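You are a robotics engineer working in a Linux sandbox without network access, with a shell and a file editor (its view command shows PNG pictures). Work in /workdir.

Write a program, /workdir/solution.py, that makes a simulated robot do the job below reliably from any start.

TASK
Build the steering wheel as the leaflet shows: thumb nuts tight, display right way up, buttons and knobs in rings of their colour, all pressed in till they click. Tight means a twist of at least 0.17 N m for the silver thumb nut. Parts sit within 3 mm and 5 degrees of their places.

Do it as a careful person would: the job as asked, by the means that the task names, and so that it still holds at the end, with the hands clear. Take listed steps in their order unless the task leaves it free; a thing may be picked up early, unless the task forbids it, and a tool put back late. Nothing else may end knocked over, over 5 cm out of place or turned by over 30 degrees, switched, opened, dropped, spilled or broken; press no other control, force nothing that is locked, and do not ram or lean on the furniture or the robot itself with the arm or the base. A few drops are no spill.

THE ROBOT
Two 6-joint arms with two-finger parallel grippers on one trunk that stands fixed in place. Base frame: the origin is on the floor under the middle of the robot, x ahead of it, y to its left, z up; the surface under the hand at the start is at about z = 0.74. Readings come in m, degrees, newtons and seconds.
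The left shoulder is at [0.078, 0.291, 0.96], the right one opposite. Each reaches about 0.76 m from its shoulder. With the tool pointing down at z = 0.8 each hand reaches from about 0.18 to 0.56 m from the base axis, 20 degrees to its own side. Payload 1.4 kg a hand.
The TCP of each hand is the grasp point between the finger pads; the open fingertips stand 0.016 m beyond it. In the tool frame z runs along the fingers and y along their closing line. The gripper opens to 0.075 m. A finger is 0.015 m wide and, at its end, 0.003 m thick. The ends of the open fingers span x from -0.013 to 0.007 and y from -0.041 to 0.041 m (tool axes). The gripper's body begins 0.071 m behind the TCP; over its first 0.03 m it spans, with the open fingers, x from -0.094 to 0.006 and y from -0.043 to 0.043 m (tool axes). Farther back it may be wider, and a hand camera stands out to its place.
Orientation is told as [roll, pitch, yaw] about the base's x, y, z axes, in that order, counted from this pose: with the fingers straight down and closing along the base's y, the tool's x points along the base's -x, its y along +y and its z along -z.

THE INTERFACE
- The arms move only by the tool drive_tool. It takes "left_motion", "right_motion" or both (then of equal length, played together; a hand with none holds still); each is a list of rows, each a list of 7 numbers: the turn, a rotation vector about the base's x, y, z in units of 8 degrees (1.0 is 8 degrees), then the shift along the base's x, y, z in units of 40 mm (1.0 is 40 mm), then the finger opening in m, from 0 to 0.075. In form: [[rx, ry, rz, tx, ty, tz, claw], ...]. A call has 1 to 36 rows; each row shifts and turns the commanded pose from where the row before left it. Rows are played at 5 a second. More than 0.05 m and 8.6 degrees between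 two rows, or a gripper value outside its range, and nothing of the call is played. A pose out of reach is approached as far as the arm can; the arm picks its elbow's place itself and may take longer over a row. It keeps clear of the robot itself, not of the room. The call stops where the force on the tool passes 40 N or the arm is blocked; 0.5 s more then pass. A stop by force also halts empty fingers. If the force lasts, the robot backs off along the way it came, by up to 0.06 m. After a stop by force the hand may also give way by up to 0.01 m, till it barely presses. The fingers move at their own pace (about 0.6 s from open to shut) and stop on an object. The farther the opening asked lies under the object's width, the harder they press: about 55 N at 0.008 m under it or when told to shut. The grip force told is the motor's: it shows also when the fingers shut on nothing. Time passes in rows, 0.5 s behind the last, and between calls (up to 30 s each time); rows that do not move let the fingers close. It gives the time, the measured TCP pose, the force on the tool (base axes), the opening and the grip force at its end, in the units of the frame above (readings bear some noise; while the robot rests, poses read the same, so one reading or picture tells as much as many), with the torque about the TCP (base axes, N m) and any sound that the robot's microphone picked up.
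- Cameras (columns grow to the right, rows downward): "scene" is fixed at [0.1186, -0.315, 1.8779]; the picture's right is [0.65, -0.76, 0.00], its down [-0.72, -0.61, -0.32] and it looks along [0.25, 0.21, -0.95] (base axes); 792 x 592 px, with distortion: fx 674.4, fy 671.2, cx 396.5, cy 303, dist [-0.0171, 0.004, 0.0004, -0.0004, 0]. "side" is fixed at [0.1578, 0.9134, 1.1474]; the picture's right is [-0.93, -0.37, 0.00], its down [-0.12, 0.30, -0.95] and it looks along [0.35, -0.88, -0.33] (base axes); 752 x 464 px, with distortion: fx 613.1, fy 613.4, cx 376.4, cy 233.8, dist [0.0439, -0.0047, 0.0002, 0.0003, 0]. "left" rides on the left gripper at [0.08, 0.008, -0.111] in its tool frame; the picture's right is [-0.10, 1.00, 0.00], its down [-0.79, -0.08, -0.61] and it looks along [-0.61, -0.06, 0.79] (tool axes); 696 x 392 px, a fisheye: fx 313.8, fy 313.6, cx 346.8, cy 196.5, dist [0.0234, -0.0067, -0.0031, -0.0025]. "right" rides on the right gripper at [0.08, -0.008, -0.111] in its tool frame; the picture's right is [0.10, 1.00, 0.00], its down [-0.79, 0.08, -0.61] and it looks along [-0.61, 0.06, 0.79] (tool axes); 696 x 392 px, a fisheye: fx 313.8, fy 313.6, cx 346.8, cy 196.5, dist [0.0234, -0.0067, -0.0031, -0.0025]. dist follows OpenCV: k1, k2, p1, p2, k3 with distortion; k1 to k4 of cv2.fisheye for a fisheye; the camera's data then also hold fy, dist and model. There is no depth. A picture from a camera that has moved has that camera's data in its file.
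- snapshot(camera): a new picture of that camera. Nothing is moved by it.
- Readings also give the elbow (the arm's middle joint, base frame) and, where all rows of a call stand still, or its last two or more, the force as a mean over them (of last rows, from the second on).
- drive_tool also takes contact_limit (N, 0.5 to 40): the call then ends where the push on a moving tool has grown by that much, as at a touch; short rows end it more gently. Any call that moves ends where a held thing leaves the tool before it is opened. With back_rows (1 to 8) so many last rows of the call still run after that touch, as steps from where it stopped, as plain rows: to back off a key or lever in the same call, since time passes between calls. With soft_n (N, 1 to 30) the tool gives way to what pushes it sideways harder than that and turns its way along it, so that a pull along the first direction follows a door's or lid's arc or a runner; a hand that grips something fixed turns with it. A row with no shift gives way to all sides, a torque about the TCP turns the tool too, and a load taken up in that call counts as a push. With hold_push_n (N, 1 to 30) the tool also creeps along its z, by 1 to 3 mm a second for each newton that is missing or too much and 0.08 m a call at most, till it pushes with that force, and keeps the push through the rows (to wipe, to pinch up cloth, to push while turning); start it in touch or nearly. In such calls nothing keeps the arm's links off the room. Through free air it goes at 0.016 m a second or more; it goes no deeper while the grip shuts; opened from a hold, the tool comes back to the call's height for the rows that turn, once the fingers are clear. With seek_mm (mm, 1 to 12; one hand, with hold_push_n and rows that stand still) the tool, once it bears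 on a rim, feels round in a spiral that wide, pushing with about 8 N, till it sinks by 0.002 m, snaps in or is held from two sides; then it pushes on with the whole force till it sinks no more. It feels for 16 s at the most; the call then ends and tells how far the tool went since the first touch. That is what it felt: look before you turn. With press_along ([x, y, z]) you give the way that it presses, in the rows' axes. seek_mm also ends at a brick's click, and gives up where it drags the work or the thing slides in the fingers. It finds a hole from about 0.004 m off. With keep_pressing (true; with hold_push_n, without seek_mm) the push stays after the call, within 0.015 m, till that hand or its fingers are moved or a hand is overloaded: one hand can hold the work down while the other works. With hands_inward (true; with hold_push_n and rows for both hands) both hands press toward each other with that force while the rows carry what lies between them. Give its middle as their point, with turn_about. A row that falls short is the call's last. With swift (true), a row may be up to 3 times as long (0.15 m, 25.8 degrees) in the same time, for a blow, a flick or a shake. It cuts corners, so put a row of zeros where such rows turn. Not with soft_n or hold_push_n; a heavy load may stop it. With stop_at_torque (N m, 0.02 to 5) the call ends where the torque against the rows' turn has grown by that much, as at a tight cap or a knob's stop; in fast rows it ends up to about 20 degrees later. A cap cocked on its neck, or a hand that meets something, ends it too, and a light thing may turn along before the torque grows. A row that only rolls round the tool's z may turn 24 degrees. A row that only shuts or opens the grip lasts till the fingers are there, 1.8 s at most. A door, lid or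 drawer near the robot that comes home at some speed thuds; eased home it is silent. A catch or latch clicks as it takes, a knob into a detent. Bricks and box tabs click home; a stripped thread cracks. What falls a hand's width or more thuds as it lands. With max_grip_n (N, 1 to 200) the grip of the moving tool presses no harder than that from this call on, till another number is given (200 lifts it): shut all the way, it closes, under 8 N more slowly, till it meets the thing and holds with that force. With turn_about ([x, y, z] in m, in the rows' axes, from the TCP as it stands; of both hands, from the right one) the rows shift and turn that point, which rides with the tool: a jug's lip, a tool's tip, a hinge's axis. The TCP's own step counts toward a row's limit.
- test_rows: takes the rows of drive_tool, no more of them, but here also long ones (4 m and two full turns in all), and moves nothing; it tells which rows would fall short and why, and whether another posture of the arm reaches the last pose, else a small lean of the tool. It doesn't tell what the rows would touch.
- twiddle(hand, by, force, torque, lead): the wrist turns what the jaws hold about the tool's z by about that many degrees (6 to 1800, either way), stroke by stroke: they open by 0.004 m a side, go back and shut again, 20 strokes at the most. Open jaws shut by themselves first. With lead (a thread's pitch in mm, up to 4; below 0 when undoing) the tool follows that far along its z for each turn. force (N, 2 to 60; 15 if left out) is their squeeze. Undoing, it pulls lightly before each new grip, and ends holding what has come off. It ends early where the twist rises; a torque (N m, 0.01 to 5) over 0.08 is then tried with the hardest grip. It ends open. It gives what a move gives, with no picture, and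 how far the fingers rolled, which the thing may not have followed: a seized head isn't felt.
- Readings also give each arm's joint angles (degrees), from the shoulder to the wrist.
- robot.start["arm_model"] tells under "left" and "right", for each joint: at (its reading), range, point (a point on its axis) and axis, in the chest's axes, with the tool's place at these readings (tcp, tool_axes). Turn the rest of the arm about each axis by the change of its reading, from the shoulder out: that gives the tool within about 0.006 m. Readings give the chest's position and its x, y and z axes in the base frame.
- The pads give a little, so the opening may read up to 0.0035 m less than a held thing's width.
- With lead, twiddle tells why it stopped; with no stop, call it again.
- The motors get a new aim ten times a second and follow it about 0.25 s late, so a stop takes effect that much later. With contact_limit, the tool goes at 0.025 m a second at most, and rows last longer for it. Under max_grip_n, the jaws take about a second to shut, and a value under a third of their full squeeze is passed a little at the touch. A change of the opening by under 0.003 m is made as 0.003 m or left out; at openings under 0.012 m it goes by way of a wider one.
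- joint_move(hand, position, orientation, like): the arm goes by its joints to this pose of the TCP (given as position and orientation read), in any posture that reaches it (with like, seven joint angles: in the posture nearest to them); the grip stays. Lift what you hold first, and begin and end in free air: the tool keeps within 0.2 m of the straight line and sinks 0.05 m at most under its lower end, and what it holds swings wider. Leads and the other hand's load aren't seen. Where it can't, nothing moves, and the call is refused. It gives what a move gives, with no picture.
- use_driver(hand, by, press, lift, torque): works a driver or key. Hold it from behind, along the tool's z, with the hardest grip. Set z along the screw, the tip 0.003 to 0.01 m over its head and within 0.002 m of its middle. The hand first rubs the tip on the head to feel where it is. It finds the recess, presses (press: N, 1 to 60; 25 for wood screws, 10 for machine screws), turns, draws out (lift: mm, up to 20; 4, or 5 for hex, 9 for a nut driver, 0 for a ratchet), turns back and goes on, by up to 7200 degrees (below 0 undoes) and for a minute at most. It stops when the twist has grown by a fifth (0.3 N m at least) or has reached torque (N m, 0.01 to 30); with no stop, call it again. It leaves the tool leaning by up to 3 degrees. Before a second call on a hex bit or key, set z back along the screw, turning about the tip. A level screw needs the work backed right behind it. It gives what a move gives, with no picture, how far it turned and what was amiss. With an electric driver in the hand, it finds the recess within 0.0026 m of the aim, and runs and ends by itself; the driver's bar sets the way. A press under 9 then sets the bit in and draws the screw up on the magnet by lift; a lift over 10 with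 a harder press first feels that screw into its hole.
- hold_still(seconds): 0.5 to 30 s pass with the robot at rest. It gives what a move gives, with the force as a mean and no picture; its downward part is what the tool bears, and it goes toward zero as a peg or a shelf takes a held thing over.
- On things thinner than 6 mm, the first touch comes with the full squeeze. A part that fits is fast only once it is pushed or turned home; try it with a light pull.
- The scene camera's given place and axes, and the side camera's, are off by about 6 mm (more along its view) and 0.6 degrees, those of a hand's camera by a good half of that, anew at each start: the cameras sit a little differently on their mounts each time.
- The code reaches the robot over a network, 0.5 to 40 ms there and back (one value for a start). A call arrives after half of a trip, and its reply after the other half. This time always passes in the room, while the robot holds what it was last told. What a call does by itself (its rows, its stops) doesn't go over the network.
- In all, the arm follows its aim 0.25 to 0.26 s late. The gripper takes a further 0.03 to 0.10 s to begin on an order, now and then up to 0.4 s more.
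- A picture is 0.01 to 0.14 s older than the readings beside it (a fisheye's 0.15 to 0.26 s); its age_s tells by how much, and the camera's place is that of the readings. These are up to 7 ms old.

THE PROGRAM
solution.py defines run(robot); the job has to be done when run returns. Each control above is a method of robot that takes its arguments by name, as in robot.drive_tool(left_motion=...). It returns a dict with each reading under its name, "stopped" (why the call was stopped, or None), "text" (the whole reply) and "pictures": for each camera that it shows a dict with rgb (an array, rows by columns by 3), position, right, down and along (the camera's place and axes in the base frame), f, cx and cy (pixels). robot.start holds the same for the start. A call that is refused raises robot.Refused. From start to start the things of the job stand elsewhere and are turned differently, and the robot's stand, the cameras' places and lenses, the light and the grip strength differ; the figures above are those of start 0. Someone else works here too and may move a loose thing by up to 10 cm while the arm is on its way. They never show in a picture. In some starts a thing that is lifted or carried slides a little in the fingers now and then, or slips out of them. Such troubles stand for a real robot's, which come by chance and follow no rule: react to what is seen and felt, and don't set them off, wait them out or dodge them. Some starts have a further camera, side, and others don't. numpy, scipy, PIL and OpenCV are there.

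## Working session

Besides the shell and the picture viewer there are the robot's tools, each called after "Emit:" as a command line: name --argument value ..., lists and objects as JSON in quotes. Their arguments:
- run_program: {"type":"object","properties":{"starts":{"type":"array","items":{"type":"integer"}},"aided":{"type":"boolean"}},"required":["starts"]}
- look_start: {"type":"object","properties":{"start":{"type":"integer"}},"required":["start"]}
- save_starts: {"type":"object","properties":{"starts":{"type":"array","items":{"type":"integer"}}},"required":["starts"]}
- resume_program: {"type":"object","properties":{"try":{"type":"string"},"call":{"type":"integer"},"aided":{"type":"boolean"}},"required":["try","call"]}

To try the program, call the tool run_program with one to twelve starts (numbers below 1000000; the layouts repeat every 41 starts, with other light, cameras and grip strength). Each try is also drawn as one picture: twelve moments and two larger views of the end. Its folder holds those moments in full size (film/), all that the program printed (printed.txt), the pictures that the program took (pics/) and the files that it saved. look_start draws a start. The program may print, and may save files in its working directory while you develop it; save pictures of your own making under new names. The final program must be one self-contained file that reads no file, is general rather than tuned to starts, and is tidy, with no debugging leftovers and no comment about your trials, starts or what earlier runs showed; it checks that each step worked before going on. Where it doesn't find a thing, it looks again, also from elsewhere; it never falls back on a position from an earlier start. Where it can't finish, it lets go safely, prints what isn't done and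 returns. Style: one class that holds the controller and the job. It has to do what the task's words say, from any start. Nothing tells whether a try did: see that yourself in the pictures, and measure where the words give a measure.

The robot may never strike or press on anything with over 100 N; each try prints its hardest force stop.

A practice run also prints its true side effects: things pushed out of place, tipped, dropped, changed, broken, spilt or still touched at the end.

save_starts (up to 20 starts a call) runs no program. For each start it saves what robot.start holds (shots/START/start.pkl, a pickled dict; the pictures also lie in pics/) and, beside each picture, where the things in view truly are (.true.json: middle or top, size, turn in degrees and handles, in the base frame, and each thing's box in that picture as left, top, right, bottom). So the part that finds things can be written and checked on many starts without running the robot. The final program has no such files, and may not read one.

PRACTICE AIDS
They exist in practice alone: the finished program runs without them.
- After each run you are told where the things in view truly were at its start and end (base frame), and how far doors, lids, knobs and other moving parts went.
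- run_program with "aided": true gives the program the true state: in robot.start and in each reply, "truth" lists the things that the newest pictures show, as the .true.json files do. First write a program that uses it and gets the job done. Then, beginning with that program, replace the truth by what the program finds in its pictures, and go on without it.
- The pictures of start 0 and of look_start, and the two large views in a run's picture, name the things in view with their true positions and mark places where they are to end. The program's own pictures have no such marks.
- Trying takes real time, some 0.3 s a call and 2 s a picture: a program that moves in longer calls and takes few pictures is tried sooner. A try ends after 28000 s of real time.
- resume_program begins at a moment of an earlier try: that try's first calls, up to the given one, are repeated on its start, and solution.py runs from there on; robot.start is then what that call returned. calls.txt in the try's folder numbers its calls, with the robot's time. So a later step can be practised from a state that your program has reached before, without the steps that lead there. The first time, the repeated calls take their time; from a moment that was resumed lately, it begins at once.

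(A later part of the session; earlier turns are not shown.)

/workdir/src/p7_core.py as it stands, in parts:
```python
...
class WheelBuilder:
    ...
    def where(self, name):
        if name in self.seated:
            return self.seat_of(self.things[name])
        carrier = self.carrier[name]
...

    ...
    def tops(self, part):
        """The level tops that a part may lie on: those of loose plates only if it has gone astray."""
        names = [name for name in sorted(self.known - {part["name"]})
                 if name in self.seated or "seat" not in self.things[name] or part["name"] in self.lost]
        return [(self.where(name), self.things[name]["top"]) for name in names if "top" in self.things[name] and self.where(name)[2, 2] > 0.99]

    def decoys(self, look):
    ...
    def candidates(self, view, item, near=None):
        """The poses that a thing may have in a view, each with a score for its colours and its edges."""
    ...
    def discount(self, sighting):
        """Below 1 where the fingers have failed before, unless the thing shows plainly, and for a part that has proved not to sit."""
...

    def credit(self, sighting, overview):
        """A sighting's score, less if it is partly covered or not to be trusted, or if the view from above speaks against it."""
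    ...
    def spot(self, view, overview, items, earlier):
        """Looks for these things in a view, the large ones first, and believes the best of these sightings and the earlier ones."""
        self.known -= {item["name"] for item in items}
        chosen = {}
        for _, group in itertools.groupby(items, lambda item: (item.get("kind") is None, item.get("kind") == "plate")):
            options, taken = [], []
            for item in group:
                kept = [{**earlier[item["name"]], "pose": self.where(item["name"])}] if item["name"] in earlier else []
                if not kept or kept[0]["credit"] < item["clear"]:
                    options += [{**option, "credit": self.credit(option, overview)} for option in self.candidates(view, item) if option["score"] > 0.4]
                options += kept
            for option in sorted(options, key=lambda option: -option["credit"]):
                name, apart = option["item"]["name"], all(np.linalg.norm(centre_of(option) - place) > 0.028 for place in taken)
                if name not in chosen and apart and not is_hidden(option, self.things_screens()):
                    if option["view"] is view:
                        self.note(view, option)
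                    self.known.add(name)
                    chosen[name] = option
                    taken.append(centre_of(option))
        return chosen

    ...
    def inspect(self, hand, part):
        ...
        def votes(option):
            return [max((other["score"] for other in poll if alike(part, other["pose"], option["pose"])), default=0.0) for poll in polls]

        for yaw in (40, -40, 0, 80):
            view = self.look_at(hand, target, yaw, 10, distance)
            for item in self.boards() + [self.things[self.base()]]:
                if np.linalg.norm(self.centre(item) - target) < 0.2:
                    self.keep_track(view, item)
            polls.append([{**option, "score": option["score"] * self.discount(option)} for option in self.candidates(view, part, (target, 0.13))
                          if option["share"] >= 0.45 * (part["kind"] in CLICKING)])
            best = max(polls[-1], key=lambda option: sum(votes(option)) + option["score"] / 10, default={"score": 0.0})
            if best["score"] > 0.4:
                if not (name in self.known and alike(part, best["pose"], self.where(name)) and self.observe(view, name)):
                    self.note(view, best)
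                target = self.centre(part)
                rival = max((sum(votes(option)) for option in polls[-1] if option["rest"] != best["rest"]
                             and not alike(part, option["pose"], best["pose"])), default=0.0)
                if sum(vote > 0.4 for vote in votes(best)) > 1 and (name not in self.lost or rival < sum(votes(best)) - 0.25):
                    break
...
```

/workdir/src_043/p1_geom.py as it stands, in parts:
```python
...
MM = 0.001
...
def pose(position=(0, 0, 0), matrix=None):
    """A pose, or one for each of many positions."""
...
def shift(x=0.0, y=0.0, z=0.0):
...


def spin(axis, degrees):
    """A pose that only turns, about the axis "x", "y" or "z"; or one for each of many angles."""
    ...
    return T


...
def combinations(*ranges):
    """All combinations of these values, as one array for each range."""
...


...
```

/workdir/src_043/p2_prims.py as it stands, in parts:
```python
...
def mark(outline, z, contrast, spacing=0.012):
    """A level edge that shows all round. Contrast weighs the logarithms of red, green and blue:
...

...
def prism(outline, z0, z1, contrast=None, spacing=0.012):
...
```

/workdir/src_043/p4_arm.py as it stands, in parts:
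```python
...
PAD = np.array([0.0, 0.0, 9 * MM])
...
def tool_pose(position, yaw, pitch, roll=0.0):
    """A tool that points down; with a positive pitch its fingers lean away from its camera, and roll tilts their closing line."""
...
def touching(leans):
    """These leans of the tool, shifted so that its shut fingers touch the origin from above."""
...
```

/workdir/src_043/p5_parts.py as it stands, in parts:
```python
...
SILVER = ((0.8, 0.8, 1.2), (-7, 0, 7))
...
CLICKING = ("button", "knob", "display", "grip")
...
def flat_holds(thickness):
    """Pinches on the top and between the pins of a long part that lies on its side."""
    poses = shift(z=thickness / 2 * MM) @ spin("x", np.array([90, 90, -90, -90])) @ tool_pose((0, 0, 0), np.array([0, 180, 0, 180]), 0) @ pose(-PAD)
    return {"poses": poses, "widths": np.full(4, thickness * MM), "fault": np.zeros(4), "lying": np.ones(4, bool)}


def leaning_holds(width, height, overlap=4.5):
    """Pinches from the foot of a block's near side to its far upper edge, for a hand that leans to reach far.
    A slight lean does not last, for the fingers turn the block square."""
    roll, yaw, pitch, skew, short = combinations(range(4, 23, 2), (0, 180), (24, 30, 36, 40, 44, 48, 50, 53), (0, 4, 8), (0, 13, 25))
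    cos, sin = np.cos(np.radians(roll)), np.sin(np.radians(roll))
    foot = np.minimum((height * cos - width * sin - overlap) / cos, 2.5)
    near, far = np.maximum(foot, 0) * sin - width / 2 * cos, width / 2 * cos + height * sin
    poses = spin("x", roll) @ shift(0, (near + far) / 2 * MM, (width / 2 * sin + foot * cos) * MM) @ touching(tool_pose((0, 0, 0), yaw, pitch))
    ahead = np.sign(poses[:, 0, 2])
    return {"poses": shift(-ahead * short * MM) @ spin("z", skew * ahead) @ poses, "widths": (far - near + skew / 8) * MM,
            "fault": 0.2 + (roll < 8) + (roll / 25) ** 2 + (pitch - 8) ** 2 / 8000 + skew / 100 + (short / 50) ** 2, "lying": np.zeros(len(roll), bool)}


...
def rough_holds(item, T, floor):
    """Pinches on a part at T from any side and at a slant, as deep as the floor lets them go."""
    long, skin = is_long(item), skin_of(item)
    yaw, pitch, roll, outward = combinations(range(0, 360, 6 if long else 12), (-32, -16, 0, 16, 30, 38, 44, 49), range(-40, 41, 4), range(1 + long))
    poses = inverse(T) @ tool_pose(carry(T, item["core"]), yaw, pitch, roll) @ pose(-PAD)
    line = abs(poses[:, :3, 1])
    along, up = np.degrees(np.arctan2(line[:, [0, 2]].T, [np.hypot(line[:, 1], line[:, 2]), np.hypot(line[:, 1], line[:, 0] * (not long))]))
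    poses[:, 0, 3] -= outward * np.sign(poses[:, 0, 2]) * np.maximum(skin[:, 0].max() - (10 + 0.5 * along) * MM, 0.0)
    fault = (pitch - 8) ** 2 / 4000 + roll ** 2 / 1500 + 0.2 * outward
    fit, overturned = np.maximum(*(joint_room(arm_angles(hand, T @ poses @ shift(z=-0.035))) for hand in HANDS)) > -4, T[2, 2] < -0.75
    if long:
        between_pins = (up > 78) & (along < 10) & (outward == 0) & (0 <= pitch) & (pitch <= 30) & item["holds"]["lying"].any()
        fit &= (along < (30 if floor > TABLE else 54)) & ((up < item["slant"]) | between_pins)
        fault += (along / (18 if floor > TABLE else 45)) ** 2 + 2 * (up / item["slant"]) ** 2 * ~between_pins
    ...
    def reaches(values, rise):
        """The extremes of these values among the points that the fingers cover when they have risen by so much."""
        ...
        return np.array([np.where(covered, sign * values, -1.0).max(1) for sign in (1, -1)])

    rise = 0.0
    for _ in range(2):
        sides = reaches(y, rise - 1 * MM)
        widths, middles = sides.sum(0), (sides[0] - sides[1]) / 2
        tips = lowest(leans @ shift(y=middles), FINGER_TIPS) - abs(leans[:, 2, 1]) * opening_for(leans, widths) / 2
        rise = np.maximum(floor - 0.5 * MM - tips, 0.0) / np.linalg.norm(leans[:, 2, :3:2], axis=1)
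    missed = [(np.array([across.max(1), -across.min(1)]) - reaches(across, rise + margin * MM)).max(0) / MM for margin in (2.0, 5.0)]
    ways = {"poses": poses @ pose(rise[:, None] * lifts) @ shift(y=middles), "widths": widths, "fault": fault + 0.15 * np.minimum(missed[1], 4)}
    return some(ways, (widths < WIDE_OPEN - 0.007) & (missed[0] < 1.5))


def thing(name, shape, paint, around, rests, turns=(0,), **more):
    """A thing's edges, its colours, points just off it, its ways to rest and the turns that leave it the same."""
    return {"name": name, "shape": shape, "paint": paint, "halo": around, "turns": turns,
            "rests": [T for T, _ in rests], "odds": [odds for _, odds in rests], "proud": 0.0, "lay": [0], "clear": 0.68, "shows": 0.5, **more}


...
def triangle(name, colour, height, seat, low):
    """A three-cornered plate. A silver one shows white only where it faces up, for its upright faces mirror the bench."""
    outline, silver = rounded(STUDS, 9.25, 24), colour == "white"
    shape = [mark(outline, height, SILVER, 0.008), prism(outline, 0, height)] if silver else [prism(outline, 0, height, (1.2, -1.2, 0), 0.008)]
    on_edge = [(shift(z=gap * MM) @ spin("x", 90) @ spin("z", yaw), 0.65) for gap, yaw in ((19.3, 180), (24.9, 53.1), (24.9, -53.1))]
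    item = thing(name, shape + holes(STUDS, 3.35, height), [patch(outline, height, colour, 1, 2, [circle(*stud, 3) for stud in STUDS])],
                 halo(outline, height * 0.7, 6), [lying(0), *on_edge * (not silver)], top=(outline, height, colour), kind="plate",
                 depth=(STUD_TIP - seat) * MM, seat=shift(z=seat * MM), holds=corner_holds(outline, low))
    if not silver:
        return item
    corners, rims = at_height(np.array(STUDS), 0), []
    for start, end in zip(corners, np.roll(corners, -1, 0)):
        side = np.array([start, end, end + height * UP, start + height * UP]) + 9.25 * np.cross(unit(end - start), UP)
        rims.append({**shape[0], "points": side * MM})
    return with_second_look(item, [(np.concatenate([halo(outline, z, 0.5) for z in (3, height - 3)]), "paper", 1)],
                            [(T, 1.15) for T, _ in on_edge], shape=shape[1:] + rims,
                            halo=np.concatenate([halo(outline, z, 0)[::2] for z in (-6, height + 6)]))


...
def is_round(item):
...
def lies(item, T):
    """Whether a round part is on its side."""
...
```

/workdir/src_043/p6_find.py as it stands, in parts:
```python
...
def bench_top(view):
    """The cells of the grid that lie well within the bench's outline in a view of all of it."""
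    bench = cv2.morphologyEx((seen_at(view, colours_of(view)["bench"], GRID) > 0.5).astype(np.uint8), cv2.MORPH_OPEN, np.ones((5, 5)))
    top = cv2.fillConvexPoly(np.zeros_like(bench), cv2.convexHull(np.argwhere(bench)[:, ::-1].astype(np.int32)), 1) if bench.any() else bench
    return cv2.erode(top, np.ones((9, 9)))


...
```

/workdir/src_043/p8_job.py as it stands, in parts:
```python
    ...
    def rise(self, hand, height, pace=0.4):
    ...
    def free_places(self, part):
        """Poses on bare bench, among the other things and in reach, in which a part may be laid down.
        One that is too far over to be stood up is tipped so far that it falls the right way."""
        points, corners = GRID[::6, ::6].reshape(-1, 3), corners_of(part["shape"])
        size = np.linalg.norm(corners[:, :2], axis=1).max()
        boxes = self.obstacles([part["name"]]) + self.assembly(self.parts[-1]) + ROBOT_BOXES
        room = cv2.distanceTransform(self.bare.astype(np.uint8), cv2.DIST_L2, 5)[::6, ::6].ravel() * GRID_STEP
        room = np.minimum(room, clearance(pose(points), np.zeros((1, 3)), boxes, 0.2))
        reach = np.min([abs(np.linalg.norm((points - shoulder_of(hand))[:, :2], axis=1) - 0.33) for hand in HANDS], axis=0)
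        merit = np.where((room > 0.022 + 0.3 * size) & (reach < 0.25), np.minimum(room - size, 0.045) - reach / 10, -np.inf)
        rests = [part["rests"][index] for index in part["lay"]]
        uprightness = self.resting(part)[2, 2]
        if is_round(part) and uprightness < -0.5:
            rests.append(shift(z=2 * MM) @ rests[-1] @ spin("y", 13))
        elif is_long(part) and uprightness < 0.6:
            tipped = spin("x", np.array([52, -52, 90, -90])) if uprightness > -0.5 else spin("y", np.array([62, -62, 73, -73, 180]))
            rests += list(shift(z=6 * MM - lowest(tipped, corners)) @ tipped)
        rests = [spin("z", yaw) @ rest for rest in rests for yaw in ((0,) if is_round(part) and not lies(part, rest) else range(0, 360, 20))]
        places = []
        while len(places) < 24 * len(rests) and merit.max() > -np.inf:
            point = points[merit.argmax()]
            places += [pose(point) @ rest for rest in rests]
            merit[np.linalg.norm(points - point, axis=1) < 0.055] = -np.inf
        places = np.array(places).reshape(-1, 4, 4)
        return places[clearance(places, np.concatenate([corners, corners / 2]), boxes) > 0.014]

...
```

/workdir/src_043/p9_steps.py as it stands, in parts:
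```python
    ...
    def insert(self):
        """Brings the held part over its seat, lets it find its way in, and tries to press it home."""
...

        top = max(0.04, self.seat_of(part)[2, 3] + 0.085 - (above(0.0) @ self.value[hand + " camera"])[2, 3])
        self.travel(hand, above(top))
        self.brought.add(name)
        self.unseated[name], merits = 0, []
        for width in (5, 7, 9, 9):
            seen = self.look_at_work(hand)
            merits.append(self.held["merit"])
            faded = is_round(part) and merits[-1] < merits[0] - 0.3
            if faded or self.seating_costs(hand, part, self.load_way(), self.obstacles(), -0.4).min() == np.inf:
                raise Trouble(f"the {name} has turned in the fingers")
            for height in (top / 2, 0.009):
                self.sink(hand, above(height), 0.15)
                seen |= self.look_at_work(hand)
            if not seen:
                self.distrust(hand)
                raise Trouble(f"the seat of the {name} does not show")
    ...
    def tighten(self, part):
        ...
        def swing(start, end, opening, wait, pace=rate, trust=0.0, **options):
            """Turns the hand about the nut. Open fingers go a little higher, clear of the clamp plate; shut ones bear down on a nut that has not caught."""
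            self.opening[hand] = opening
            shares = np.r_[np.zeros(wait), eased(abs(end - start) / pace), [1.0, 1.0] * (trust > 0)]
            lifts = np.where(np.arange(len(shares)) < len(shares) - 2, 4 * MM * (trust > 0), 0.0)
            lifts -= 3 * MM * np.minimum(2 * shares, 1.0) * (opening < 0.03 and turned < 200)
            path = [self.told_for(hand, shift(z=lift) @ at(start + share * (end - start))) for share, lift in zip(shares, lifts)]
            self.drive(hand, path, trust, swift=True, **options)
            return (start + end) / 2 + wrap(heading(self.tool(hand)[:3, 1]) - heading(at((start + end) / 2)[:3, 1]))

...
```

```bash
cd /workdir; cat > /tmp/e1.py <<'EOF'
import sys; sys.path.insert(0,'dev'); from ed import *
sub(P9,"faded = is_round(part) and merits[-1]","faded = not plate and merits[-1]")
sub(P9,'''            """Turns the hand about the nut. Open fingers go a little higher, clear of the clamp plate; shut ones bear down on a nut that has not caught."""''',
'''            """Turns the hand about the nut. Open fingers go a little higher, clear of the clamp plate;
            shut ones bear down on a nut that has not caught."""''')
sub(P5,'''    poses = shift(z=thickness / 2 * MM) @ spin("x", np.array([90, 90, -90, -90])) @ tool_pose((0, 0, 0), np.array([0, 180, 0, 180]), 0) @ pose(-PAD)
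''','''    roll, yaw = combinations((90, -90), (0, 180))
    poses = shift(z=thickness / 2 * MM) @ spin("x", roll) @ tool_pose((0, 0, 0), yaw, 0) @ pose(-PAD)
''')
sub(P5,'''    poses = spin("x", roll) @ shift(0, (near + far) / 2 * MM, (width / 2 * sin + foot * cos) * MM) @ touching(tool_pose((0, 0, 0), yaw, pitch))
    ahead = np.sign(poses[:, 0, 2])
''','''    leans = touching(tool_pose((0, 0, 0), yaw, pitch))
    poses = spin("x", roll) @ shift(0, (near + far) / 2 * MM, (width / 2 * sin + foot * cos) * MM) @ leans
    ahead = np.sign(poses[:, 0, 2])
    fault = 0.2 + (roll < 8) + (roll / 25) ** 2 + (pitch - 8) ** 2 / 8000 + skew / 100 + (short / 50) ** 2
''')
sub(P5,'''            "fault": 0.2 + (roll < 8) + (roll / 25) ** 2 + (pitch - 8) ** 2 / 8000 + skew / 100 + (short / 50) ** 2, "lying": np.zeros(len(roll), bool)}''',
'''            "fault": fault, "lying": np.zeros(len(roll), bool)}''')
sub(P5,'''    yaw, pitch, roll, outward = combinations(range(0, 360, 6 if long else 12), (-32, -16, 0, 16, 30, 38, 44, 49), range(-40, 41, 4), range(1 + long))
''','''    yaw, pitch, roll, outward = combinations(range(0, 360, 6 if long else 12), (-32, -16, 0, 16, 30, 38, 44, 49),
                                             range(-40, 41, 4), range(1 + long))
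''')
sub(P5,'''    missed = [(np.array([across.max(1), -across.min(1)]) - reaches(across, rise + margin * MM)).max(0) / MM for margin in (2.0, 5.0)]
    ways = {"poses": poses @ pose(rise[:, None] * lifts) @ shift(y=middles), "widths": widths, "fault": fault + 0.15 * np.minimum(missed[1], 4)}
''','''    missed = [(np.array([across.max(1), -across.min(1)]) - reaches(across, rise + margin * MM)).max(0) / MM for margin in (2.0, 5.0)]
    ways = {"poses": poses @ pose(rise[:, None] * lifts) @ shift(y=middles), "widths": widths,
            "fault": fault + 0.15 * np.minimum(missed[1], 4)}
''')
sub(P5,'''    return {"name": name, "shape": shape, "paint": paint, "halo": around, "turns": turns,
            "rests": [T for T, _ in rests], "odds": [odds for _, odds in rests], "proud": 0.0, "lay": [0], "clear": 0.68, "shows": 0.5, **more}''',
'''    return {"name": name, "shape": shape, "paint": paint, "halo": around, "turns": turns, "rests": [T for T, _ in rests],
            "odds": [odds for _, odds in rests], "proud": 0.0, "lay": [0], "clear": 0.68, "shows": 0.5, **more}''')
sub(P5,'''    shape = [mark(outline, height, SILVER, 0.008), prism(outline, 0, height)] if silver else [prism(outline, 0, height, (1.2, -1.2, 0), 0.008)]
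''','''    body = prism(outline, 0, height) if silver else prism(outline, 0, height, (1.2, -1.2, 0), 0.008)
    shape = [mark(outline, height, SILVER, 0.008), body] if silver else [body]
''')
sub(P6,'''    top = cv2.fillConvexPoly(np.zeros_like(bench), cv2.convexHull(np.argwhere(bench)[:, ::-1].astype(np.int32)), 1) if bench.any() else bench
    return cv2.erode(top, np.ones((9, 9)))''','''    if bench.any():
        cv2.fillConvexPoly(bench, cv2.convexHull(np.argwhere(bench)[:, ::-1].astype(np.int32)), 1)
    return cv2.erode(bench, np.ones((9, 9)))''')
sub(P7,'''        return [(self.where(name), self.things[name]["top"]) for name in names if "top" in self.things[name] and self.where(name)[2, 2] > 0.99]''',
'''        return [(self.where(name), self.things[name]["top"]) for name in names
                if "top" in self.things[name] and self.where(name)[2, 2] > 0.99]''')
sub(P7,'''                    options += [{**option, "credit": self.credit(option, overview)} for option in self.candidates(view, item) if option["score"] > 0.4]''',
'''                    options += [{**option, "credit": self.credit(option, overview)} for option in self.candidates(view, item)
                                if option["score"] > 0.4]''')
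sub(P7,'''            polls.append([{**option, "score": option["score"] * self.discount(option)} for option in self.candidates(view, part, (target, 0.13))
                          if option["share"] >= 0.45 * (part["kind"] in CLICKING)])''',
'''            polls.append([{**option, "score": option["score"] * self.discount(option)}
                          for option in self.candidates(view, part, (target, 0.13))
                          if option["share"] >= 0.45 * (part["kind"] in CLICKING)])''')
sub(P8,'''        rests = [spin("z", yaw) @ rest for rest in rests for yaw in ((0,) if is_round(part) and not lies(part, rest) else range(0, 360, 20))]''',
'''        rests = [spin("z", yaw) @ rest for rest in rests
                 for yaw in ((0,) if is_round(part) and not lies(part, rest) else range(0, 360, 20))]''')
EOF
python /tmp/e1.py; awk 'length>140 {print FILENAME": "FNR": "length}' src/*.py; cat build.py; cat dev/hook.py
```

```text
import sys,glob,base64,zlib
"""build.py [dev script ... @state.pkl]: joins the sources; with a script, adds the practice hooks and that script"""
s=''.join(open(f).read() for f in sorted(glob.glob('/workdir/src/p*.py')))
for f in sys.argv[1:]:
    if f==sys.argv[1]: s+='\n\n'+open('/workdir/dev/hook.py').read()
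    if f.startswith('@'): s+='\n\nSTATE = '+repr(base64.b64encode(zlib.compress(open(f[1:],'rb').read())))+'\n'
    elif '=' in f: s+='\n'+f+'\n'
    elif f!='-': s+='\n\n'+open(f).read()
open('/workdir/solution.py','w').write(s)
# ---- practice hooks
import pickle, time as _time, traceback
np.set_printoptions(precision=1, suppress=True, linewidth=220)
U6 = np.array([1e3, 1e3, 1e3, 57.3, 57.3, 57.3])
_W = WheelBuilder
_state = dict(calls=0, truth=None, time=0.0, fails={})
_log = open('log.txt', 'w')
STATE, MAXFAIL, STOP_AFTER, PICS, MAXCALLS = None, 4, None, True, 1700
def say(*a): print(f"[{_state['calls']}]", *a, file=_log, flush=True)
NAMES = {'paddle bar': ('shift paddle bar', (0, -.4, 2)), 'spacer': ('wheel spacer', (0, -8, 7)), 'wheel plate': ('steering wheel plate', (0, 11, 2)), 'clamp plate': ('clamp plate', (0, -8, 4)), 'display': ('dash display', (0, 0, 4))}
for _c in BUTTONS: NAMES[_c + ' button'] = (_c + ' push button', (0, 0, .5))
for _c in KNOBS: NAMES[_c + ' knob'] = (_c + ' rotary knob', (0, 0, 3))
for _i in range(3): NAMES[f'thumb nut {_i + 1}'] = ('silver thumb nut', (0, 0, 6.3))
def show(T): return np.r_[T[:3, 3] * 1e3, heading(T[:3, 0]), math.degrees(math.acos(min(T[2, 2], 1)))]
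def showtool(T): return np.r_[T[:3, 3] * 1e3, wrap(heading(T[:3, 1]) - 90), math.degrees(math.atan2(-T[2, 0], -T[2, 2])), math.degrees(math.asin(T[2, 1]))]
def true_of(b, name, T=None):
    if name not in NAMES or not _state['truth'] or name not in b.value: return ''
    T = b.where(name) if T is None else T
    n, c = NAMES[name]; P = carry(T, np.array(c) * MM); L = [t for t in _state['truth'] if t['name'] == n]
    if not L: return ''
    t = min(L, key=lambda t: np.linalg.norm(P - t['centre']))
    return f"| true {(np.array(t['centre']) * 1e3).round().astype(int)} y{t['yaw']:.0f} t{t['tilt']} bel-true {(P - t['centre']) * 1e3} y{heading(T[:3, 0]):.0f} t{show(T)[4]:.0f}"
def _short(s):
    for a, c in (('the force on the tool changed by as much as was asked', 'TOUCH'), ("; the commanded pose now lies on the row's line, as far along as the tool got", ''), ('; the commanded pose is now the measured one', ''), ('stopped in ', ''), (' (right hand)', ''), (' (left hand)', '')): s = s.replace(a, c)
    return s
class _Spy:
    def __init__(s, robot): s._r = robot; s.start = robot.start; s.Refused = robot.Refused; _state['truth'] = robot.start.get('truth')
    def __getattr__(s, name):
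        f = getattr(s._r, name)
        def call(**kw):
            try: r = f(**kw)
            finally: _state['calls'] += 1
            if r.get('truth'): _state['truth'] = r['truth']
            _state['time'] = r.get('time', _state['time'])
            extra = {k.replace('the left tool ', '').replace('the right tool ', '')[:24]: v for k, v in r.items() if 'joints allow' not in k and k not in ('taken', 'stops so far', 'text', 'pictures', 'truth', 'stopped', 'time', 'chest position', 'chest axes') and not k.startswith(('left_', 'right_', 'left joints', 'right joints', 'taken', 'stopped in'))}
            if name == 'drive_tool':
                h = 'left' if 'left_motion' in kw else 'right'; o = {k: v for k, v in kw.items() if 'motion' not in k and k != 'press_along'}
                say(f"    d {h[0]} n{len(kw[h + '_motion'])} t{r['time']:.0f}", showtool(_state['b'].truly(h, r)).round().astype(int), 'e%.0f' % r.get(h + '_joint angles', [0] * 4)[3], o or '', 'F', np.array(r.get(h + '_mean force', r[h + '_contact_force'])), 'tz', r[h + '_torque'][2], 'w%.1f g%.0f' % (r[h + '_grip_width'] * 1e3, r[h + '_gripper_force']), 'HEARD ' + str(extra.pop('heard')) if 'heard' in extra else '', _short(r.get('stopped') or ''), extra or '')
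            elif 'heard' in r: say('    HEARD in', name, r['heard'])
            return r
        return call
_init = _W.__init__
def _init2(self, robot): _state['b'] = self; _init(self, _Spy(robot))
_W.truly = lambda b, h, r: b.true_arm(h, arm_angles(h, told_tool(r, h)))[0]
_W.__init__ = _init2
_KEYS = ('value', 'carrier', 'slot', 'angles', 'opening', 'told_mount', 'known', 'seated', 'blocks', 'false_places', 'brought', 'lost', 'failed_holds')
_snap = _W.snap
def _snap2(self, camera):
    v = _snap(self, camera); v['n'] = _state['calls']
    if PICS:
        v['draw'] = cv2.resize((255 * (v['picture']['rgb'] / 255.) ** .75).astype(np.uint8), None, fx=2, fy=2, interpolation=cv2.INTER_CUBIC)
        cv2.imwrite(f"o{v['n']:04d}.jpg", v['draw'][:, :, ::-1], [cv2.IMWRITE_JPEG_QUALITY, 80])
        pickle.dump(dict(picture={k: x for k, x in v['picture'].items() if k != 'rgb'}, name=camera, belief={k: getattr(self, k) for k in _KEYS}, spread=self.spread.astype(np.float32),
                     reading={k: x for k, x in self.reading.items() if k not in ('pictures', 'text', 'truth')}, truth=_state['truth']), open(f"s{v['n']:04d}.pkl", 'wb'))
    return v
_W.snap = _snap2
def _dots(b, view, name, shape, T, good):
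    if not PICS: return
    view['camera'] = b.where(view['name'] + ' camera')
    t = edge_table(view, shape or b.things[name]['shape'], T, b.screens(view, name), 3)
    if t is not None:
        ok = (t['weights'] * np.exp(-.5 * (t['offsets'] / .8) ** 2)).sum(1) > .2
        for p, o in zip(t['pixels'], ok): cv2.circle(view['draw'], tuple(np.round(((p + .5) * 2 - .5) * 8).astype(int)), 7, ((0, 255, 0) if good else (255, 255, 0)) if o else (255, 0, 255), -1, cv2.LINE_AA, 3)
        cv2.imwrite(f"o{view['n']:04d}.jpg", view['draw'][:, :, ::-1], [cv2.IMWRITE_JPEG_QUALITY, 80])
_observe = _W.observe
def _observe2(self, view, name, *a, **k):
    box, used = [], []; m, ac = self.measure, self.accept
    self.measure = lambda *a, **k: box.append(m(*a, **k)) or box[-1]
    self.accept = lambda f: (used.append(f), ac(f))
    try: good = _observe(self, view, name, *a, **k)
    finally: del self.measure, self.accept
    f = used[-1] if used else box[0]
    _dots(self, view, name, k.get('shape'), self.where(name), good)
    held = self.held and self.held['part']['name'] == name
    say(f"   see {view['name'][0]} {name} {'ok' if good else 'NO'}{' WIDE' if f is not box[0] else ''}", '/'.join('%.2f' % x['merit'] for x in box), f"n{f['count']}", f['step'] * U6, 'sd', np.sqrt(np.diag(f['doubt'])) * U6, true_of(self, name))
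    return good
_W.observe = _observe2
_note = _W.note
def _note2(self, view, s):
    _note(self, view, s); n = s['item']['name']; _dots(self, view, n, None, self.where(n), True)
    say(f"   spot {view['name'][0]} {n} {s['score']:.2f} p{s['paint']:.2f} e{s['share']:.2f} r{s['rest']}", show(self.where(n)).round().astype(int), true_of(self, n))
_W.note = _note2
def _trace(fn, text=None, after=None):
    f = getattr(_W, fn)
    def g(self, *a, **k):
        if text: say(' ', fn, text(self, *a, **k))
        try: r = f(self, *a, **k)
        except Trouble as e:
            if not hasattr(e, 'said'): e.said = 1; say('TROUBLE in', fn, e)
            raise
        if after: say(' ', fn, '->', after(self, r, *a, **k))
        return r
    setattr(_W, fn, g)
_trace('plan', after=lambda b, w, p, *a, **k: w and f"{w['hand']} cost {w['cost']:.2f} tool {showtool(b.resting(p) @ w['poses']).round().astype(int)} rel pitch {math.degrees(math.acos(-w['poses'][2, 2])):.0f} w{w['widths'] * 1e3:.1f} " + ('seat' if w['straight'] else 'relay' if 'lying' in w else 'ROUGH %.0f %.0f' % tuple(np.degrees(np.arcsin(w['poses'][[0, 2], 1])))))
_trace('plan_load', after=lambda b, w, a: f"sq{b.held.get('square')} w{b.held['width'] * 1e3:.1f} " + ('seat' if w is None else f"place {show(w).round().astype(int)} tool {showtool(b.load_at(w)).round().astype(int)}"))
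_trace('plan_drag', after=lambda b, r, p: f"{r[0]} tool {showtool(r[1]).round().astype(int)} move {r[2] * 1e3} from {show(b.resting(p)).round().astype(int)} to {show(r[3]).round().astype(int)}")
_trace('search', lambda b, items: [i['name'] for i in items][:4], lambda b, r, items: ['missing'] + [i['name'] for i in items if i['name'] not in b.known])
_trace('height_over_seat', after=lambda b, r: '%.1f' % (r * 1e3))
_trace('look_at_work', after=lambda b, r, h: (step_between(b.seat_of(b.held['part']), b.where(b.held['part']['name']))[:3] * 1e3, 'tilt %.1f' % show(b.where(b.held['part']['name']))[4]))
_trace('seen_at_seat', after=lambda b, r, h, p: (None if r is None else r * U6, true_of(b, p['name'], b.seat_of(p))))
_trace('plan_strokes', after=lambda b, r, p: (r[0], 'pitch %.0f' % showtool(r[1])[4], round(r[2]), round(r[3])))
for _fn in ('pick', 'locate', 'confirm', 'advance', 'approach', 'inspect', 'insert', 'seat', 'tighten', 'travel', 'drive'): _trace(_fn)
_trace('plan_draw', after=lambda b, r, p: r and f"{r[0]['name']} {r[1]} tool {showtool(r[2]).round().astype(int)} move {r[3] * 1e3} board {show(b.where(r[0]['name']))}")
for _fn in ('draw', 'recover', 'lay_down', 'release', 'press_home', 'drag', 'distrust', 'press', 'set_down', 'check_over'):
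    if hasattr(_W, _fn): _trace(_fn, lambda *a, **k: '')
_work = _W.work_on
def _work2(self, part, aside=False):
    n = part['name']
    if n in self.done: return True
    if STOP_AFTER and STOP_AFTER in self.done or _state['calls'] > MAXCALLS: raise Trouble('enough')
    if _state['fails'].get(n, 0) >= MAXFAIL:
        if part['kind'] == 'plate': raise Trouble('gave up on ' + n)
        say('GIVE UP', n); print('GIVE UP', n); self.done.append(n); self.known -= {n} - set(self.seated); return True
    d = {k: v for k, v in self.__dict__.items() if k not in ('robot', 'parts', 'fixtures', 'things') and not callable(v)}
    d['reading'] = {k: v for k, v in self.reading.items() if k not in ('pictures', 'truth')}; d['calls'] = _state['calls']
    if not self.held: pickle.dump(d, open(f"c{_state['calls']:04d}.pkl", 'wb'))
    say('====', n, 'aside' * aside, 't%.0f' % _state['time'])
    ok = _work(self, part, aside)
    if not ok: _state['fails'][n] = _state['fails'].get(n, 0) + 1
    return ok
_W.work_on = _work2
_over = _W.check_over
def _over2(self):
    gone = [n for n in self.done if _state['fails'].get(n, 0) >= MAXFAIL]; self.done = [n for n in self.done if n not in gone]; _over(self); self.done += gone
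_W.check_over = _over2
_hemmed = _W.is_hemmed_in
_W.is_hemmed_in = lambda self, part: not self.seated and _hemmed(self, part)
def restore(robot):
    import base64, zlib
    d = pickle.loads(zlib.decompress(base64.b64decode(STATE))); _state['calls'] = d.pop('calls')
    b = WheelBuilder.__new__(WheelBuilder); b.__dict__.update(d); b.robot = _Spy(robot); _state['b'] = b
    if isinstance(b.seated, list): b.seated = {n: .0065 for n in b.seated}; b.efforts = b.presses; b.overturned = set()
    for h in HANDS:
        if h + ' stand' not in b.value:
            b.believe(h + ' stand', np.zeros(6), STAND); b.value[h + ' stand'] = np.r_[-b.stand(h), 0, 0, 0]
    b.drawn, b.empty_places, b.unseated = dict(getattr(b, 'drawn', None) or {}), getattr(b, 'empty_places', []), getattr(b, 'unseated', {n: 0 for n in b.failed_holds})
    b.misfits = getattr(b, 'misfits', set()); b.lost = getattr(b, 'lost', set()); b.patience = getattr(b, 'patience', {n: 20 for n in b.failed_holds})
    if isinstance(b.false_places, dict): b.tried_places = {n: [] for n in b.false_places}; b.false_places = []
    b.fixtures, b.parts = make_fixtures(), make_parts(); b.things = {i['name']: i for i in b.fixtures + b.parts}; b.survey = lambda: None
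    return b
def run(robot):
    try: (restore(robot) if STATE else WheelBuilder(robot)).run()
    except Exception: say(traceback.format_exc()); raise
    say('END t%.0f' % _state['time'])
```

```bash
cd /workdir; for s in 309 321; do echo "--- $s"; grep "====\|TROUBLE" runs/043_start$s/log.txt | head -20; done
```

```text
--- 309
[3] ==== right grip aside t7
[40] ==== paddle bar  t108
[67] TROUBLE in plan_load the paddle bar is held askew
[69] TROUBLE in plan_load the paddle bar is held askew
[78] ==== paddle bar  t186
[92] TROUBLE in plan_load the paddle bar is held askew
[94] TROUBLE in plan_load the paddle bar is held askew
[103] ==== paddle bar  t226
[139] ==== spacer  t287
[175] ==== wheel plate  t354
[207] ==== clamp plate  t408
[240] ==== thumb nut 1  t466
[321] ==== thumb nut 2  t704
[411] ==== thumb nut 3  t958
[499] ==== white button  t1183
[522] ==== white button  t1234
[554] ==== blue button  t1290
[576] ==== blue button  t1339
[607] ==== yellow button  t1399
[629] ==== yellow button  t1448
--- 321
[3] ==== left grip aside t9
[41] ==== paddle bar  t105
[114] TROUBLE in confirm the paddle bar does not sit at its seat
[115] ==== paddle bar  t252
[123] TROUBLE in inspect the paddle bar is not where it was
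[124] ==== paddle bar  t272
[158] ==== spacer  t337
[174] TROUBLE in drive the spacer slipped out of the fingers
[175] ==== spacer  t373
[211] ==== wheel plate  t440
[297] ==== clamp plate  t583
[328] ==== thumb nut 1  t637
[413] ==== thumb nut 2  t884
[496] ==== thumb nut 3  t1120
[580] ==== white button  t1353
[602] ==== white button  t1407
[636] ==== blue button  t1466
[659] ==== blue button  t1523
[692] ==== yellow button  t1586
[716] ==== yellow button  t1634
```

```bash
cd /workdir; dev/L 043 309 40 112 190 | cut -c1-190
```

```text
[40] d r n6 t108 [454 -199 799 20 22 2] e106 F [-0.3 -0.2 -0.2] tz -0.02 w38.4 g0 
[40] ==== paddle bar t108
[40] plan -> left cost 2.25 tool [275 381 773 12 4 0] rel pitch 4 w20.0 seat
[41] d r n19 t114 [172 -560 970 -69 8 0] e100 F [-1.1 0.4 -1.2] tz 0.0 w38.4 g0 
[42] d l n22 t119 [407 53 925 -36 10 0] e70 F [-1.9 1.4 0.3] tz -0.01 w75.0 g0 
[43] see l left fingers ok 0.60/0.60 n317 [-0.4 -3.2 -1.2 0. 0.1 -0.2] sd [3.3 3. 4. 0.3 0.3 0.3] 
[43] see l jig ok 0.85 n260 [-4.6 -9.8 -4. -0.7 2.5 -1.4] sd [11.6 19. 10.5 2.8 3.5 2.2] 
[44] d l n12 t123 [368 -5 825 8 49 1] e110 F [1.8 -2.4 -0.1] tz -0.03 w75.0 g0 
[45] see l left fingers ok 0.69/0.69 n317 [0. 0. -0. 0. 0. -0.] sd [0.5 0.3 0.4 0.1 0.2 0.2] 
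[45] see l jig ok 0.71/0.71 n356 [0.7 -6.7 2.7 -1.1 0.2 0.1] sd [3.7 5.1 4.7 0.9 0.6 0.6] 
[46] d l n6 t126 [343 -46 840 24 49 0] e85 F [-0.2 3. 1.4] tz -0.01 w75.0 g0 
[47] see l left fingers ok 0.63/0.63 n317 [0.1 0. 0. 0. -0. -0.] sd [0.3 0.2 0.3 0.1 0.1 0.2] 
[47] see l jig ok 0.80/0.81 n313 [-1.8 -0.3 0.1 0. 0.4 -0.3] sd [3. 4.5 3.8 0.7 0.5 0.5] 
[48] d l n14 t131 [401 50 822 -36 50 0] e134 F [-0.4 -0.1 1.7] tz 0.05 w75.0 g0 
[49] see l left fingers ok 0.64/0.64 n317 [0. -0. -0. -0. -0. -0.] sd [0.3 0.2 0.2 0.1 0.1 0.2] 
[49] see l jig ok 0.76/0.77 n368 [1.4 -1.9 0.3 -0.3 0.1 0.2] sd [4.2 4.4 5.4 0.6 0.8 0.6] 
[50] d l n5 t134 [385 59 829 -36 50 0] e138 F [0. -0.3 1.1] tz 0.0 w75.0 g0 
[51] see l left fingers ok 0.64/0.64 n317 [-0. -0. 0. -0. -0. -0.] sd [0.2 0.2 0.2 0.1 0.1 0.2] 
[51] see l jig ok 0.77/0.77 n342 [0.5 -1.1 0.6 -0.1 -0.1 0.] sd [1.9 1.8 2.5 0.3 0.3 0.3] 
[52] d l n13 t139 [468 71 882 -96 20 1] e65 F [-3.2 0.9 -0.8] tz 0.05 w75.0 g0 
[53] see l left fingers ok 0.64/0.64 n317 [0. 0. 0. -0. 0. -0.] sd [0.1 0.2 0.3 0.1 0.1 0.2] 
[53] see l jig ok 0.78/0.78 n276 [-0.6 0.1 -1.9 -0.3 0.1 -0.6] sd [4.7 4.3 4.4 0.5 0.7 0.6] 
[54] d l n23 t145 [222 245 914 41 10 0] e134 F [0.2 -0.9 -1.1] tz 0.02 w75.0 g0 
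[55] spot l paddle bar 0.95 p0.98 e0.95 r0 [273 289 762 -79 0] | true [273 285 764] y-79 t0 bel-true [-0.6 4. -0.] y-79 t0
[56] d l n18 t150 [229 337 915 -48 10 0] e134 F [0.1 -0.2 -0.5] tz -0.01 w75.0 g0 
[57] see l paddle bar ok 0.83/0.83 n202 [-0.2 1.6 -1.8 0.7 0.3 -0.1] sd [4.7 3.3 2.5 0.5 0.7 0.7] | true [273 285 764] y-79 t0 bel-true [0.4 3. -0.] y-79 t0
[57] plan -> left cost 1.72 tool [235 370 773 11 -4 0] rel pitch 4 w20.0 seat
[58] d l n1 t153 [230 336 915 -48 11 0] e134 F [0.5 -0.2 0.3] tz 0.0 w32.5 g0 
[59] d l n12 t156 [236 368 817 11 -4 0] e135 F [-0.7 0.4 0.4] tz 0.01 w32.5 g0 
[60] see l paddle bar ok 0.82/0.82 n265 [-4.3 2.5 -2.5 0.7 0.7 0.3] sd [3.8 2.5 1.7 0.5 0.7 0.6] | true [273 285 764] y-79 t0 bel-true [-0.7 3.2 -0.1] y-79 t0
[61] d l n7 t159 [235 370 796 11 -3 0] e138 {'contact_limit': 15} F [0.6 -0.1 0.6] tz -0.03 w32.5 g0 
[62] see l paddle bar ok 0.83/0.84 n273 [-1.3 0. -0.7 0.1 0. -0.2] sd [2. 1.2 0.9 0.3 0.4 0.3] | true [273 285 764] y-79 t0 bel-true [-1.2 3.2 -0.1] y-79 t0
[63] d l n6 t162 [234 369 784 11 -4 0] e138 {'contact_limit': 15} F [-0.5 0.5 -0.5] tz -0.02 w32.5 g0 
[64] d l n6 t163 [232 370 773 12 -4 0] e139 {'contact_limit': 15} F [0.4 0.2 4.4] tz 0.03 w32.5 g0 
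[65] d l n1 t164 [232 370 773 11 -4 0] e139 F [-0. -0.1 2.] tz -0.01 w19.2 g58 
[66] d l n6 t166 [234 371 805 11 -4 1] e136 F [0.1 0.2 -2.] tz -0.01 w19.2 g58 
[67] see l paddle bar ok 0.84/0.85 n243 [-0.9 -1.1 -0.4 -0.1 -0.4 -0.5] sd [1.5 1. 1.5 1.6 3. 1.5] | true [275 287 795] y-79 t1 bel-true [-1.9 2.3 -0.1] y-79 t1
[67] TROUBLE in plan_load the paddle bar is held askew
[67] recover 
[68] d l n6 t169 [235 371 845 11 -4 1] e132 F [0.5 -0.5 -1.4] tz 0.01 w19.2 g58 
[69] d l n6 t170 [246 372 883 11 -4 1] e124 F [-0.3 0.6 -2.7] tz 0.03 w19.2 g58 
[69] TROUBLE in plan_load the paddle bar is held askew
[69] lay_down 
[70] d l n6 t172 [232 370 806 12 -5 1] e136 F [1.1 -0.6 -0.2] tz -0.01 w19.2 g58 
[71] see l paddle bar ok 0.84/0.85 n244 [0. -0.1 -0.1 -0. 0. 0.] sd [0.4 0.3 0.4 0.2 0.3 0.2] | true [274 284 797] y-79 t0 bel-true [-3. 4.5 -1.9] y-79 t1
[72] d l n7 t175 [231 370 786 12 -5 1] e137 {'contact_limit': 15} F [-1.3 -0.5 0.] tz -0.01 w19.2 g57 
[73] d l n8 t177 [231 371 777 12 -5 1] e138 {'hold_push_n': 3} F [-0.4 -0. -0.2] tz 0.01 w19.2 g58 
[74] d l n6 t179 [231 370 772 12 -5 0] e138 {'hold_push_n': 3} F [-0.3 0.1 1.2] tz 0.02 w19.2 g58 
[75] d l n6 t181 [231 370 772 12 -5 0] e138 {'hold_push_n': 3} F [0.3 0.1 3.7] tz 0.0 w19.2 g58 
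[75] release 
[76] d l n1 t182 [231 370 773 12 -5 1] e138 F [0.1 -0.1 0.6] tz 0.0 w30.1 g0 
[77] d l n6 t184 [231 369 810 12 -5 1] e136 F [0.6 0.7 -0.9] tz 0.0 w30.1 g0 
[78] d l n8 t186 [251 370 884 12 -5 1] e122 F [0.2 0.4 -0.7] tz -0.01 w30.1 g0 
[78] ==== paddle bar t186
[78] plan -> left cost 1.92 tool [233 370 773 11 -4 0] rel pitch 4 w20.0 seat
[79] d l n9 t189 [228 245 915 42 10 -1] e134 F [1.4 0. 0.8] tz -0.01 w75.0 g0 
[80] spot l paddle bar 0.95 p0.98 e0.93 r0 [275 287 762 -78 0] | true [275 284 764] y-78 t0 bel-true [-0.4 2.8 -0.] y-78 t0
[81] d l n18 t194 [231 335 915 -48 10 0] e134 F [-0.4 -0.7 -0.2] tz -0.01 w75.0 g0 
[82] see l paddle bar ok 0.84/0.84 n202 [0.2 1.5 -1.1 0.5 0.2 -0.3] sd [4.5 3.3 2.3 0.5 0.7 0.7] | true [275 284 764] y-78 t0 bel-true [0.6 2.4 -0.] y-78 t0
[82] plan -> left cost 1.54 tool [236 368 773 12 -4 0] rel pitch 4 w20.0 seat
[83] d l n1 t196 [232 334 915 -48 10 0] e134 F [0.2 -0.1 0.4] tz 0.03 w33.2 g0 
[84] d l n12 t199 [236 367 819 11 -4 0] e135 F [-1.2 -0.5 0.4] tz 0.01 w33.2 g0 
[85] see l paddle bar ok 0.88 n261 [-3.7 2.9 -1.8 0.5 0.5 0.4] sd [3.8 2.5 1.7 0.4 0.6 0.6] | true [275 284 764] y-78 t0 bel-true [-0.6 3.2 -0.1] y-78 t0
[86] d l n8 t202 [235 367 796 12 -4 0] e137 {'contact_limit': 15} F [-0.8 0.3 -0.1] tz -0.02 w33.2 g0 
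[87] see l paddle bar ok 0.84/0.84 n267 [-1.4 0.3 -0.6 0.1 0.1 -0.1] sd [2. 1.3 0.9 0.3 0.4 0.3] | true [275 284 764] y-78 t0 bel-true [-1. 3.2 -0.1] y-78 t0
[88] d l n5 t204 [234 368 784 12 -4 0] e138 {'contact_limit': 15} F [-0.3 -0.9 0.7] tz 0.01 w33.2 g0 
[89] d l n6 t206 [234 368 773 12 -4 0] e139 {'contact_limit': 15} F [-0.1 -0.3 2.] tz 0.04 w33.2 g0 
[90] d l n1 t207 [234 369 773 12 -4 0] e139 F [-1.1 -0.4 2.2] tz -0.06 w19.2 g58 
[91] d l n6 t208 [236 369 804 12 -4 1] e137 F [-0.1 0. -1.9] tz 0.01 w19.2 g58 
[92] see l paddle bar ok 0.86 n245 [-0.4 -0.9 -0.3 -0.3 -0.3 -0.3] sd [1.5 1. 1.5 1.6 3. 1.5] | true [278 286 794] y-78 t1 bel-true [-2.4 2. 0.1] y-78 t1
[92] TROUBLE in plan_load the paddle bar is held askew
[92] recover 
[93] d l n6 t210 [236 370 844 12 -4 1] e132 F [0.3 -0.5 -2.3] tz -0.01 w19.2 g58 
[94] d l n6 t212 [249 370 883 12 -4 1] e124 F [0.6 0.4 -1.6] tz 0.0 w19.2 g58 
[94] TROUBLE in plan_load the paddle bar is held askew
[94] lay_down 
[95] d l n6 t214 [232 370 806 13 -5 1] e136 F [-0.2 -0.2 -0.5] tz 0.04 w19.2 g58 
[96] see l paddle bar ok 0.85 n244 [-0. -0. -0. -0. 0. -0.] sd [0.4 0.3 0.4 0.2 0.3 0.2] | true [277 285 797] y-78 t1 bel-true [-3.7 4.2 -1.3] y-78 t1
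[97] d l n7 t216 [232 370 788 12 -4 1] e138 {'contact_limit': 15} F [0.4 -0.4 -0.2] tz 0.02 w19.2 g58 
[98] d l n8 t218 [232 369 779 12 -4 1] e138 {'hold_push_n': 3} F [-0.1 -0. -0.1] tz 0.0 w19.2 g58 
[99] d l n6 t220 [232 369 773 12 -5 1] e139 {'hold_push_n': 3} F [-0.3 -0.2 -0.1] tz 0.02 w19.2 g58 
[100] d l n6 t222 [232 368 772 12 -5 1] e139 {'hold_push_n': 3} F [-0.8 0.3 3.7] tz -0.03 w19.2 g58 
[100] release 
[101] d l n1 t223 [232 368 772 12 -5 1] e139 F [-0.7 -0.3 0.3] tz 0.0 w30.1 g0 
[102] d l n6 t224 [232 369 811 13 -5 1] e136 F [-0.2 -0.8 -0.8] tz 0.01 w30.1 g0 
[103] d l n8 t226 [253 369 884 12 -5 1] e123 F [-0.2 -0.2 -1.6] tz -0.01 w30.1 g0 
[103] ==== paddle bar t226
[103] plan -> left cost 1.68 tool [235 368 773 12 -4 0] rel pitch 4 w20.0 seat
[104] d l n9 t229 [227 244 915 41 10 -1] e134 F [1.4 1. 1.4] tz -0.02 w74.7 g0 
[105] spot l paddle bar 0.88 p0.94 e0.88 r0 [288 287 762 -92 0] | true [289 285 764] y-92 t0 bel-true [-1.2 2.4 -0.] y-92 t0
[106] d l n16 t233 [248 335 914 -47 10 0] e131 F [0.1 0.2 -0.4] tz -0.01 w74.7 g0 
[107] see l paddle bar ok 0.95 n202 [-0.9 0.8 -0.7 0.4 0.3 -0.4] sd [4.7 3.4 2.4 0.4 0.7 0.7] | true [289 285 764] y-92 t0 bel-true [-0.9 1.9 0.] y-92 t0
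[107] plan -> left cost 0.28 tool [316 374 774 -2 12 0] rel pitch 12 w20.0 seat
[108] d l n1 t236 [249 335 915 -48 11 0] e131 F [1. -0.2 0.3] tz -0.01 w33.2 g0 
[109] d l n10 t238 [315 373 819 -2 12 -1] e131 F [-0.8 -0.8 0.8] tz 0.01 w33.2 g0 
[110] see l paddle bar ok 0.81/0.81 n317 [-0.2 3.2 -2. 0.5 -0. 0.4] sd [3.6 2.5 1.7 0.4 0.6 0.6] | true [289 285 764] y-92 t0 bel-true [-1.3 2.5 -0.1] y-92 t0
[111] d l n8 t242 [314 373 796 -2 12 0] e134 {'contact_limit': 15} F [-1.2 -0.2 0.3] tz -0.04 w33.2 g0 
[112] see l paddle bar ok 0.82/0.83 n351 [-1.3 0.7 -0.4 0.1 0.1 -0.2] sd [2.1 1.3 1. 0.3 0.4 0.3] | true [289 285 764] y-92 t0 bel-true [-1.5 2.7 -0.1] y-92 t0
```

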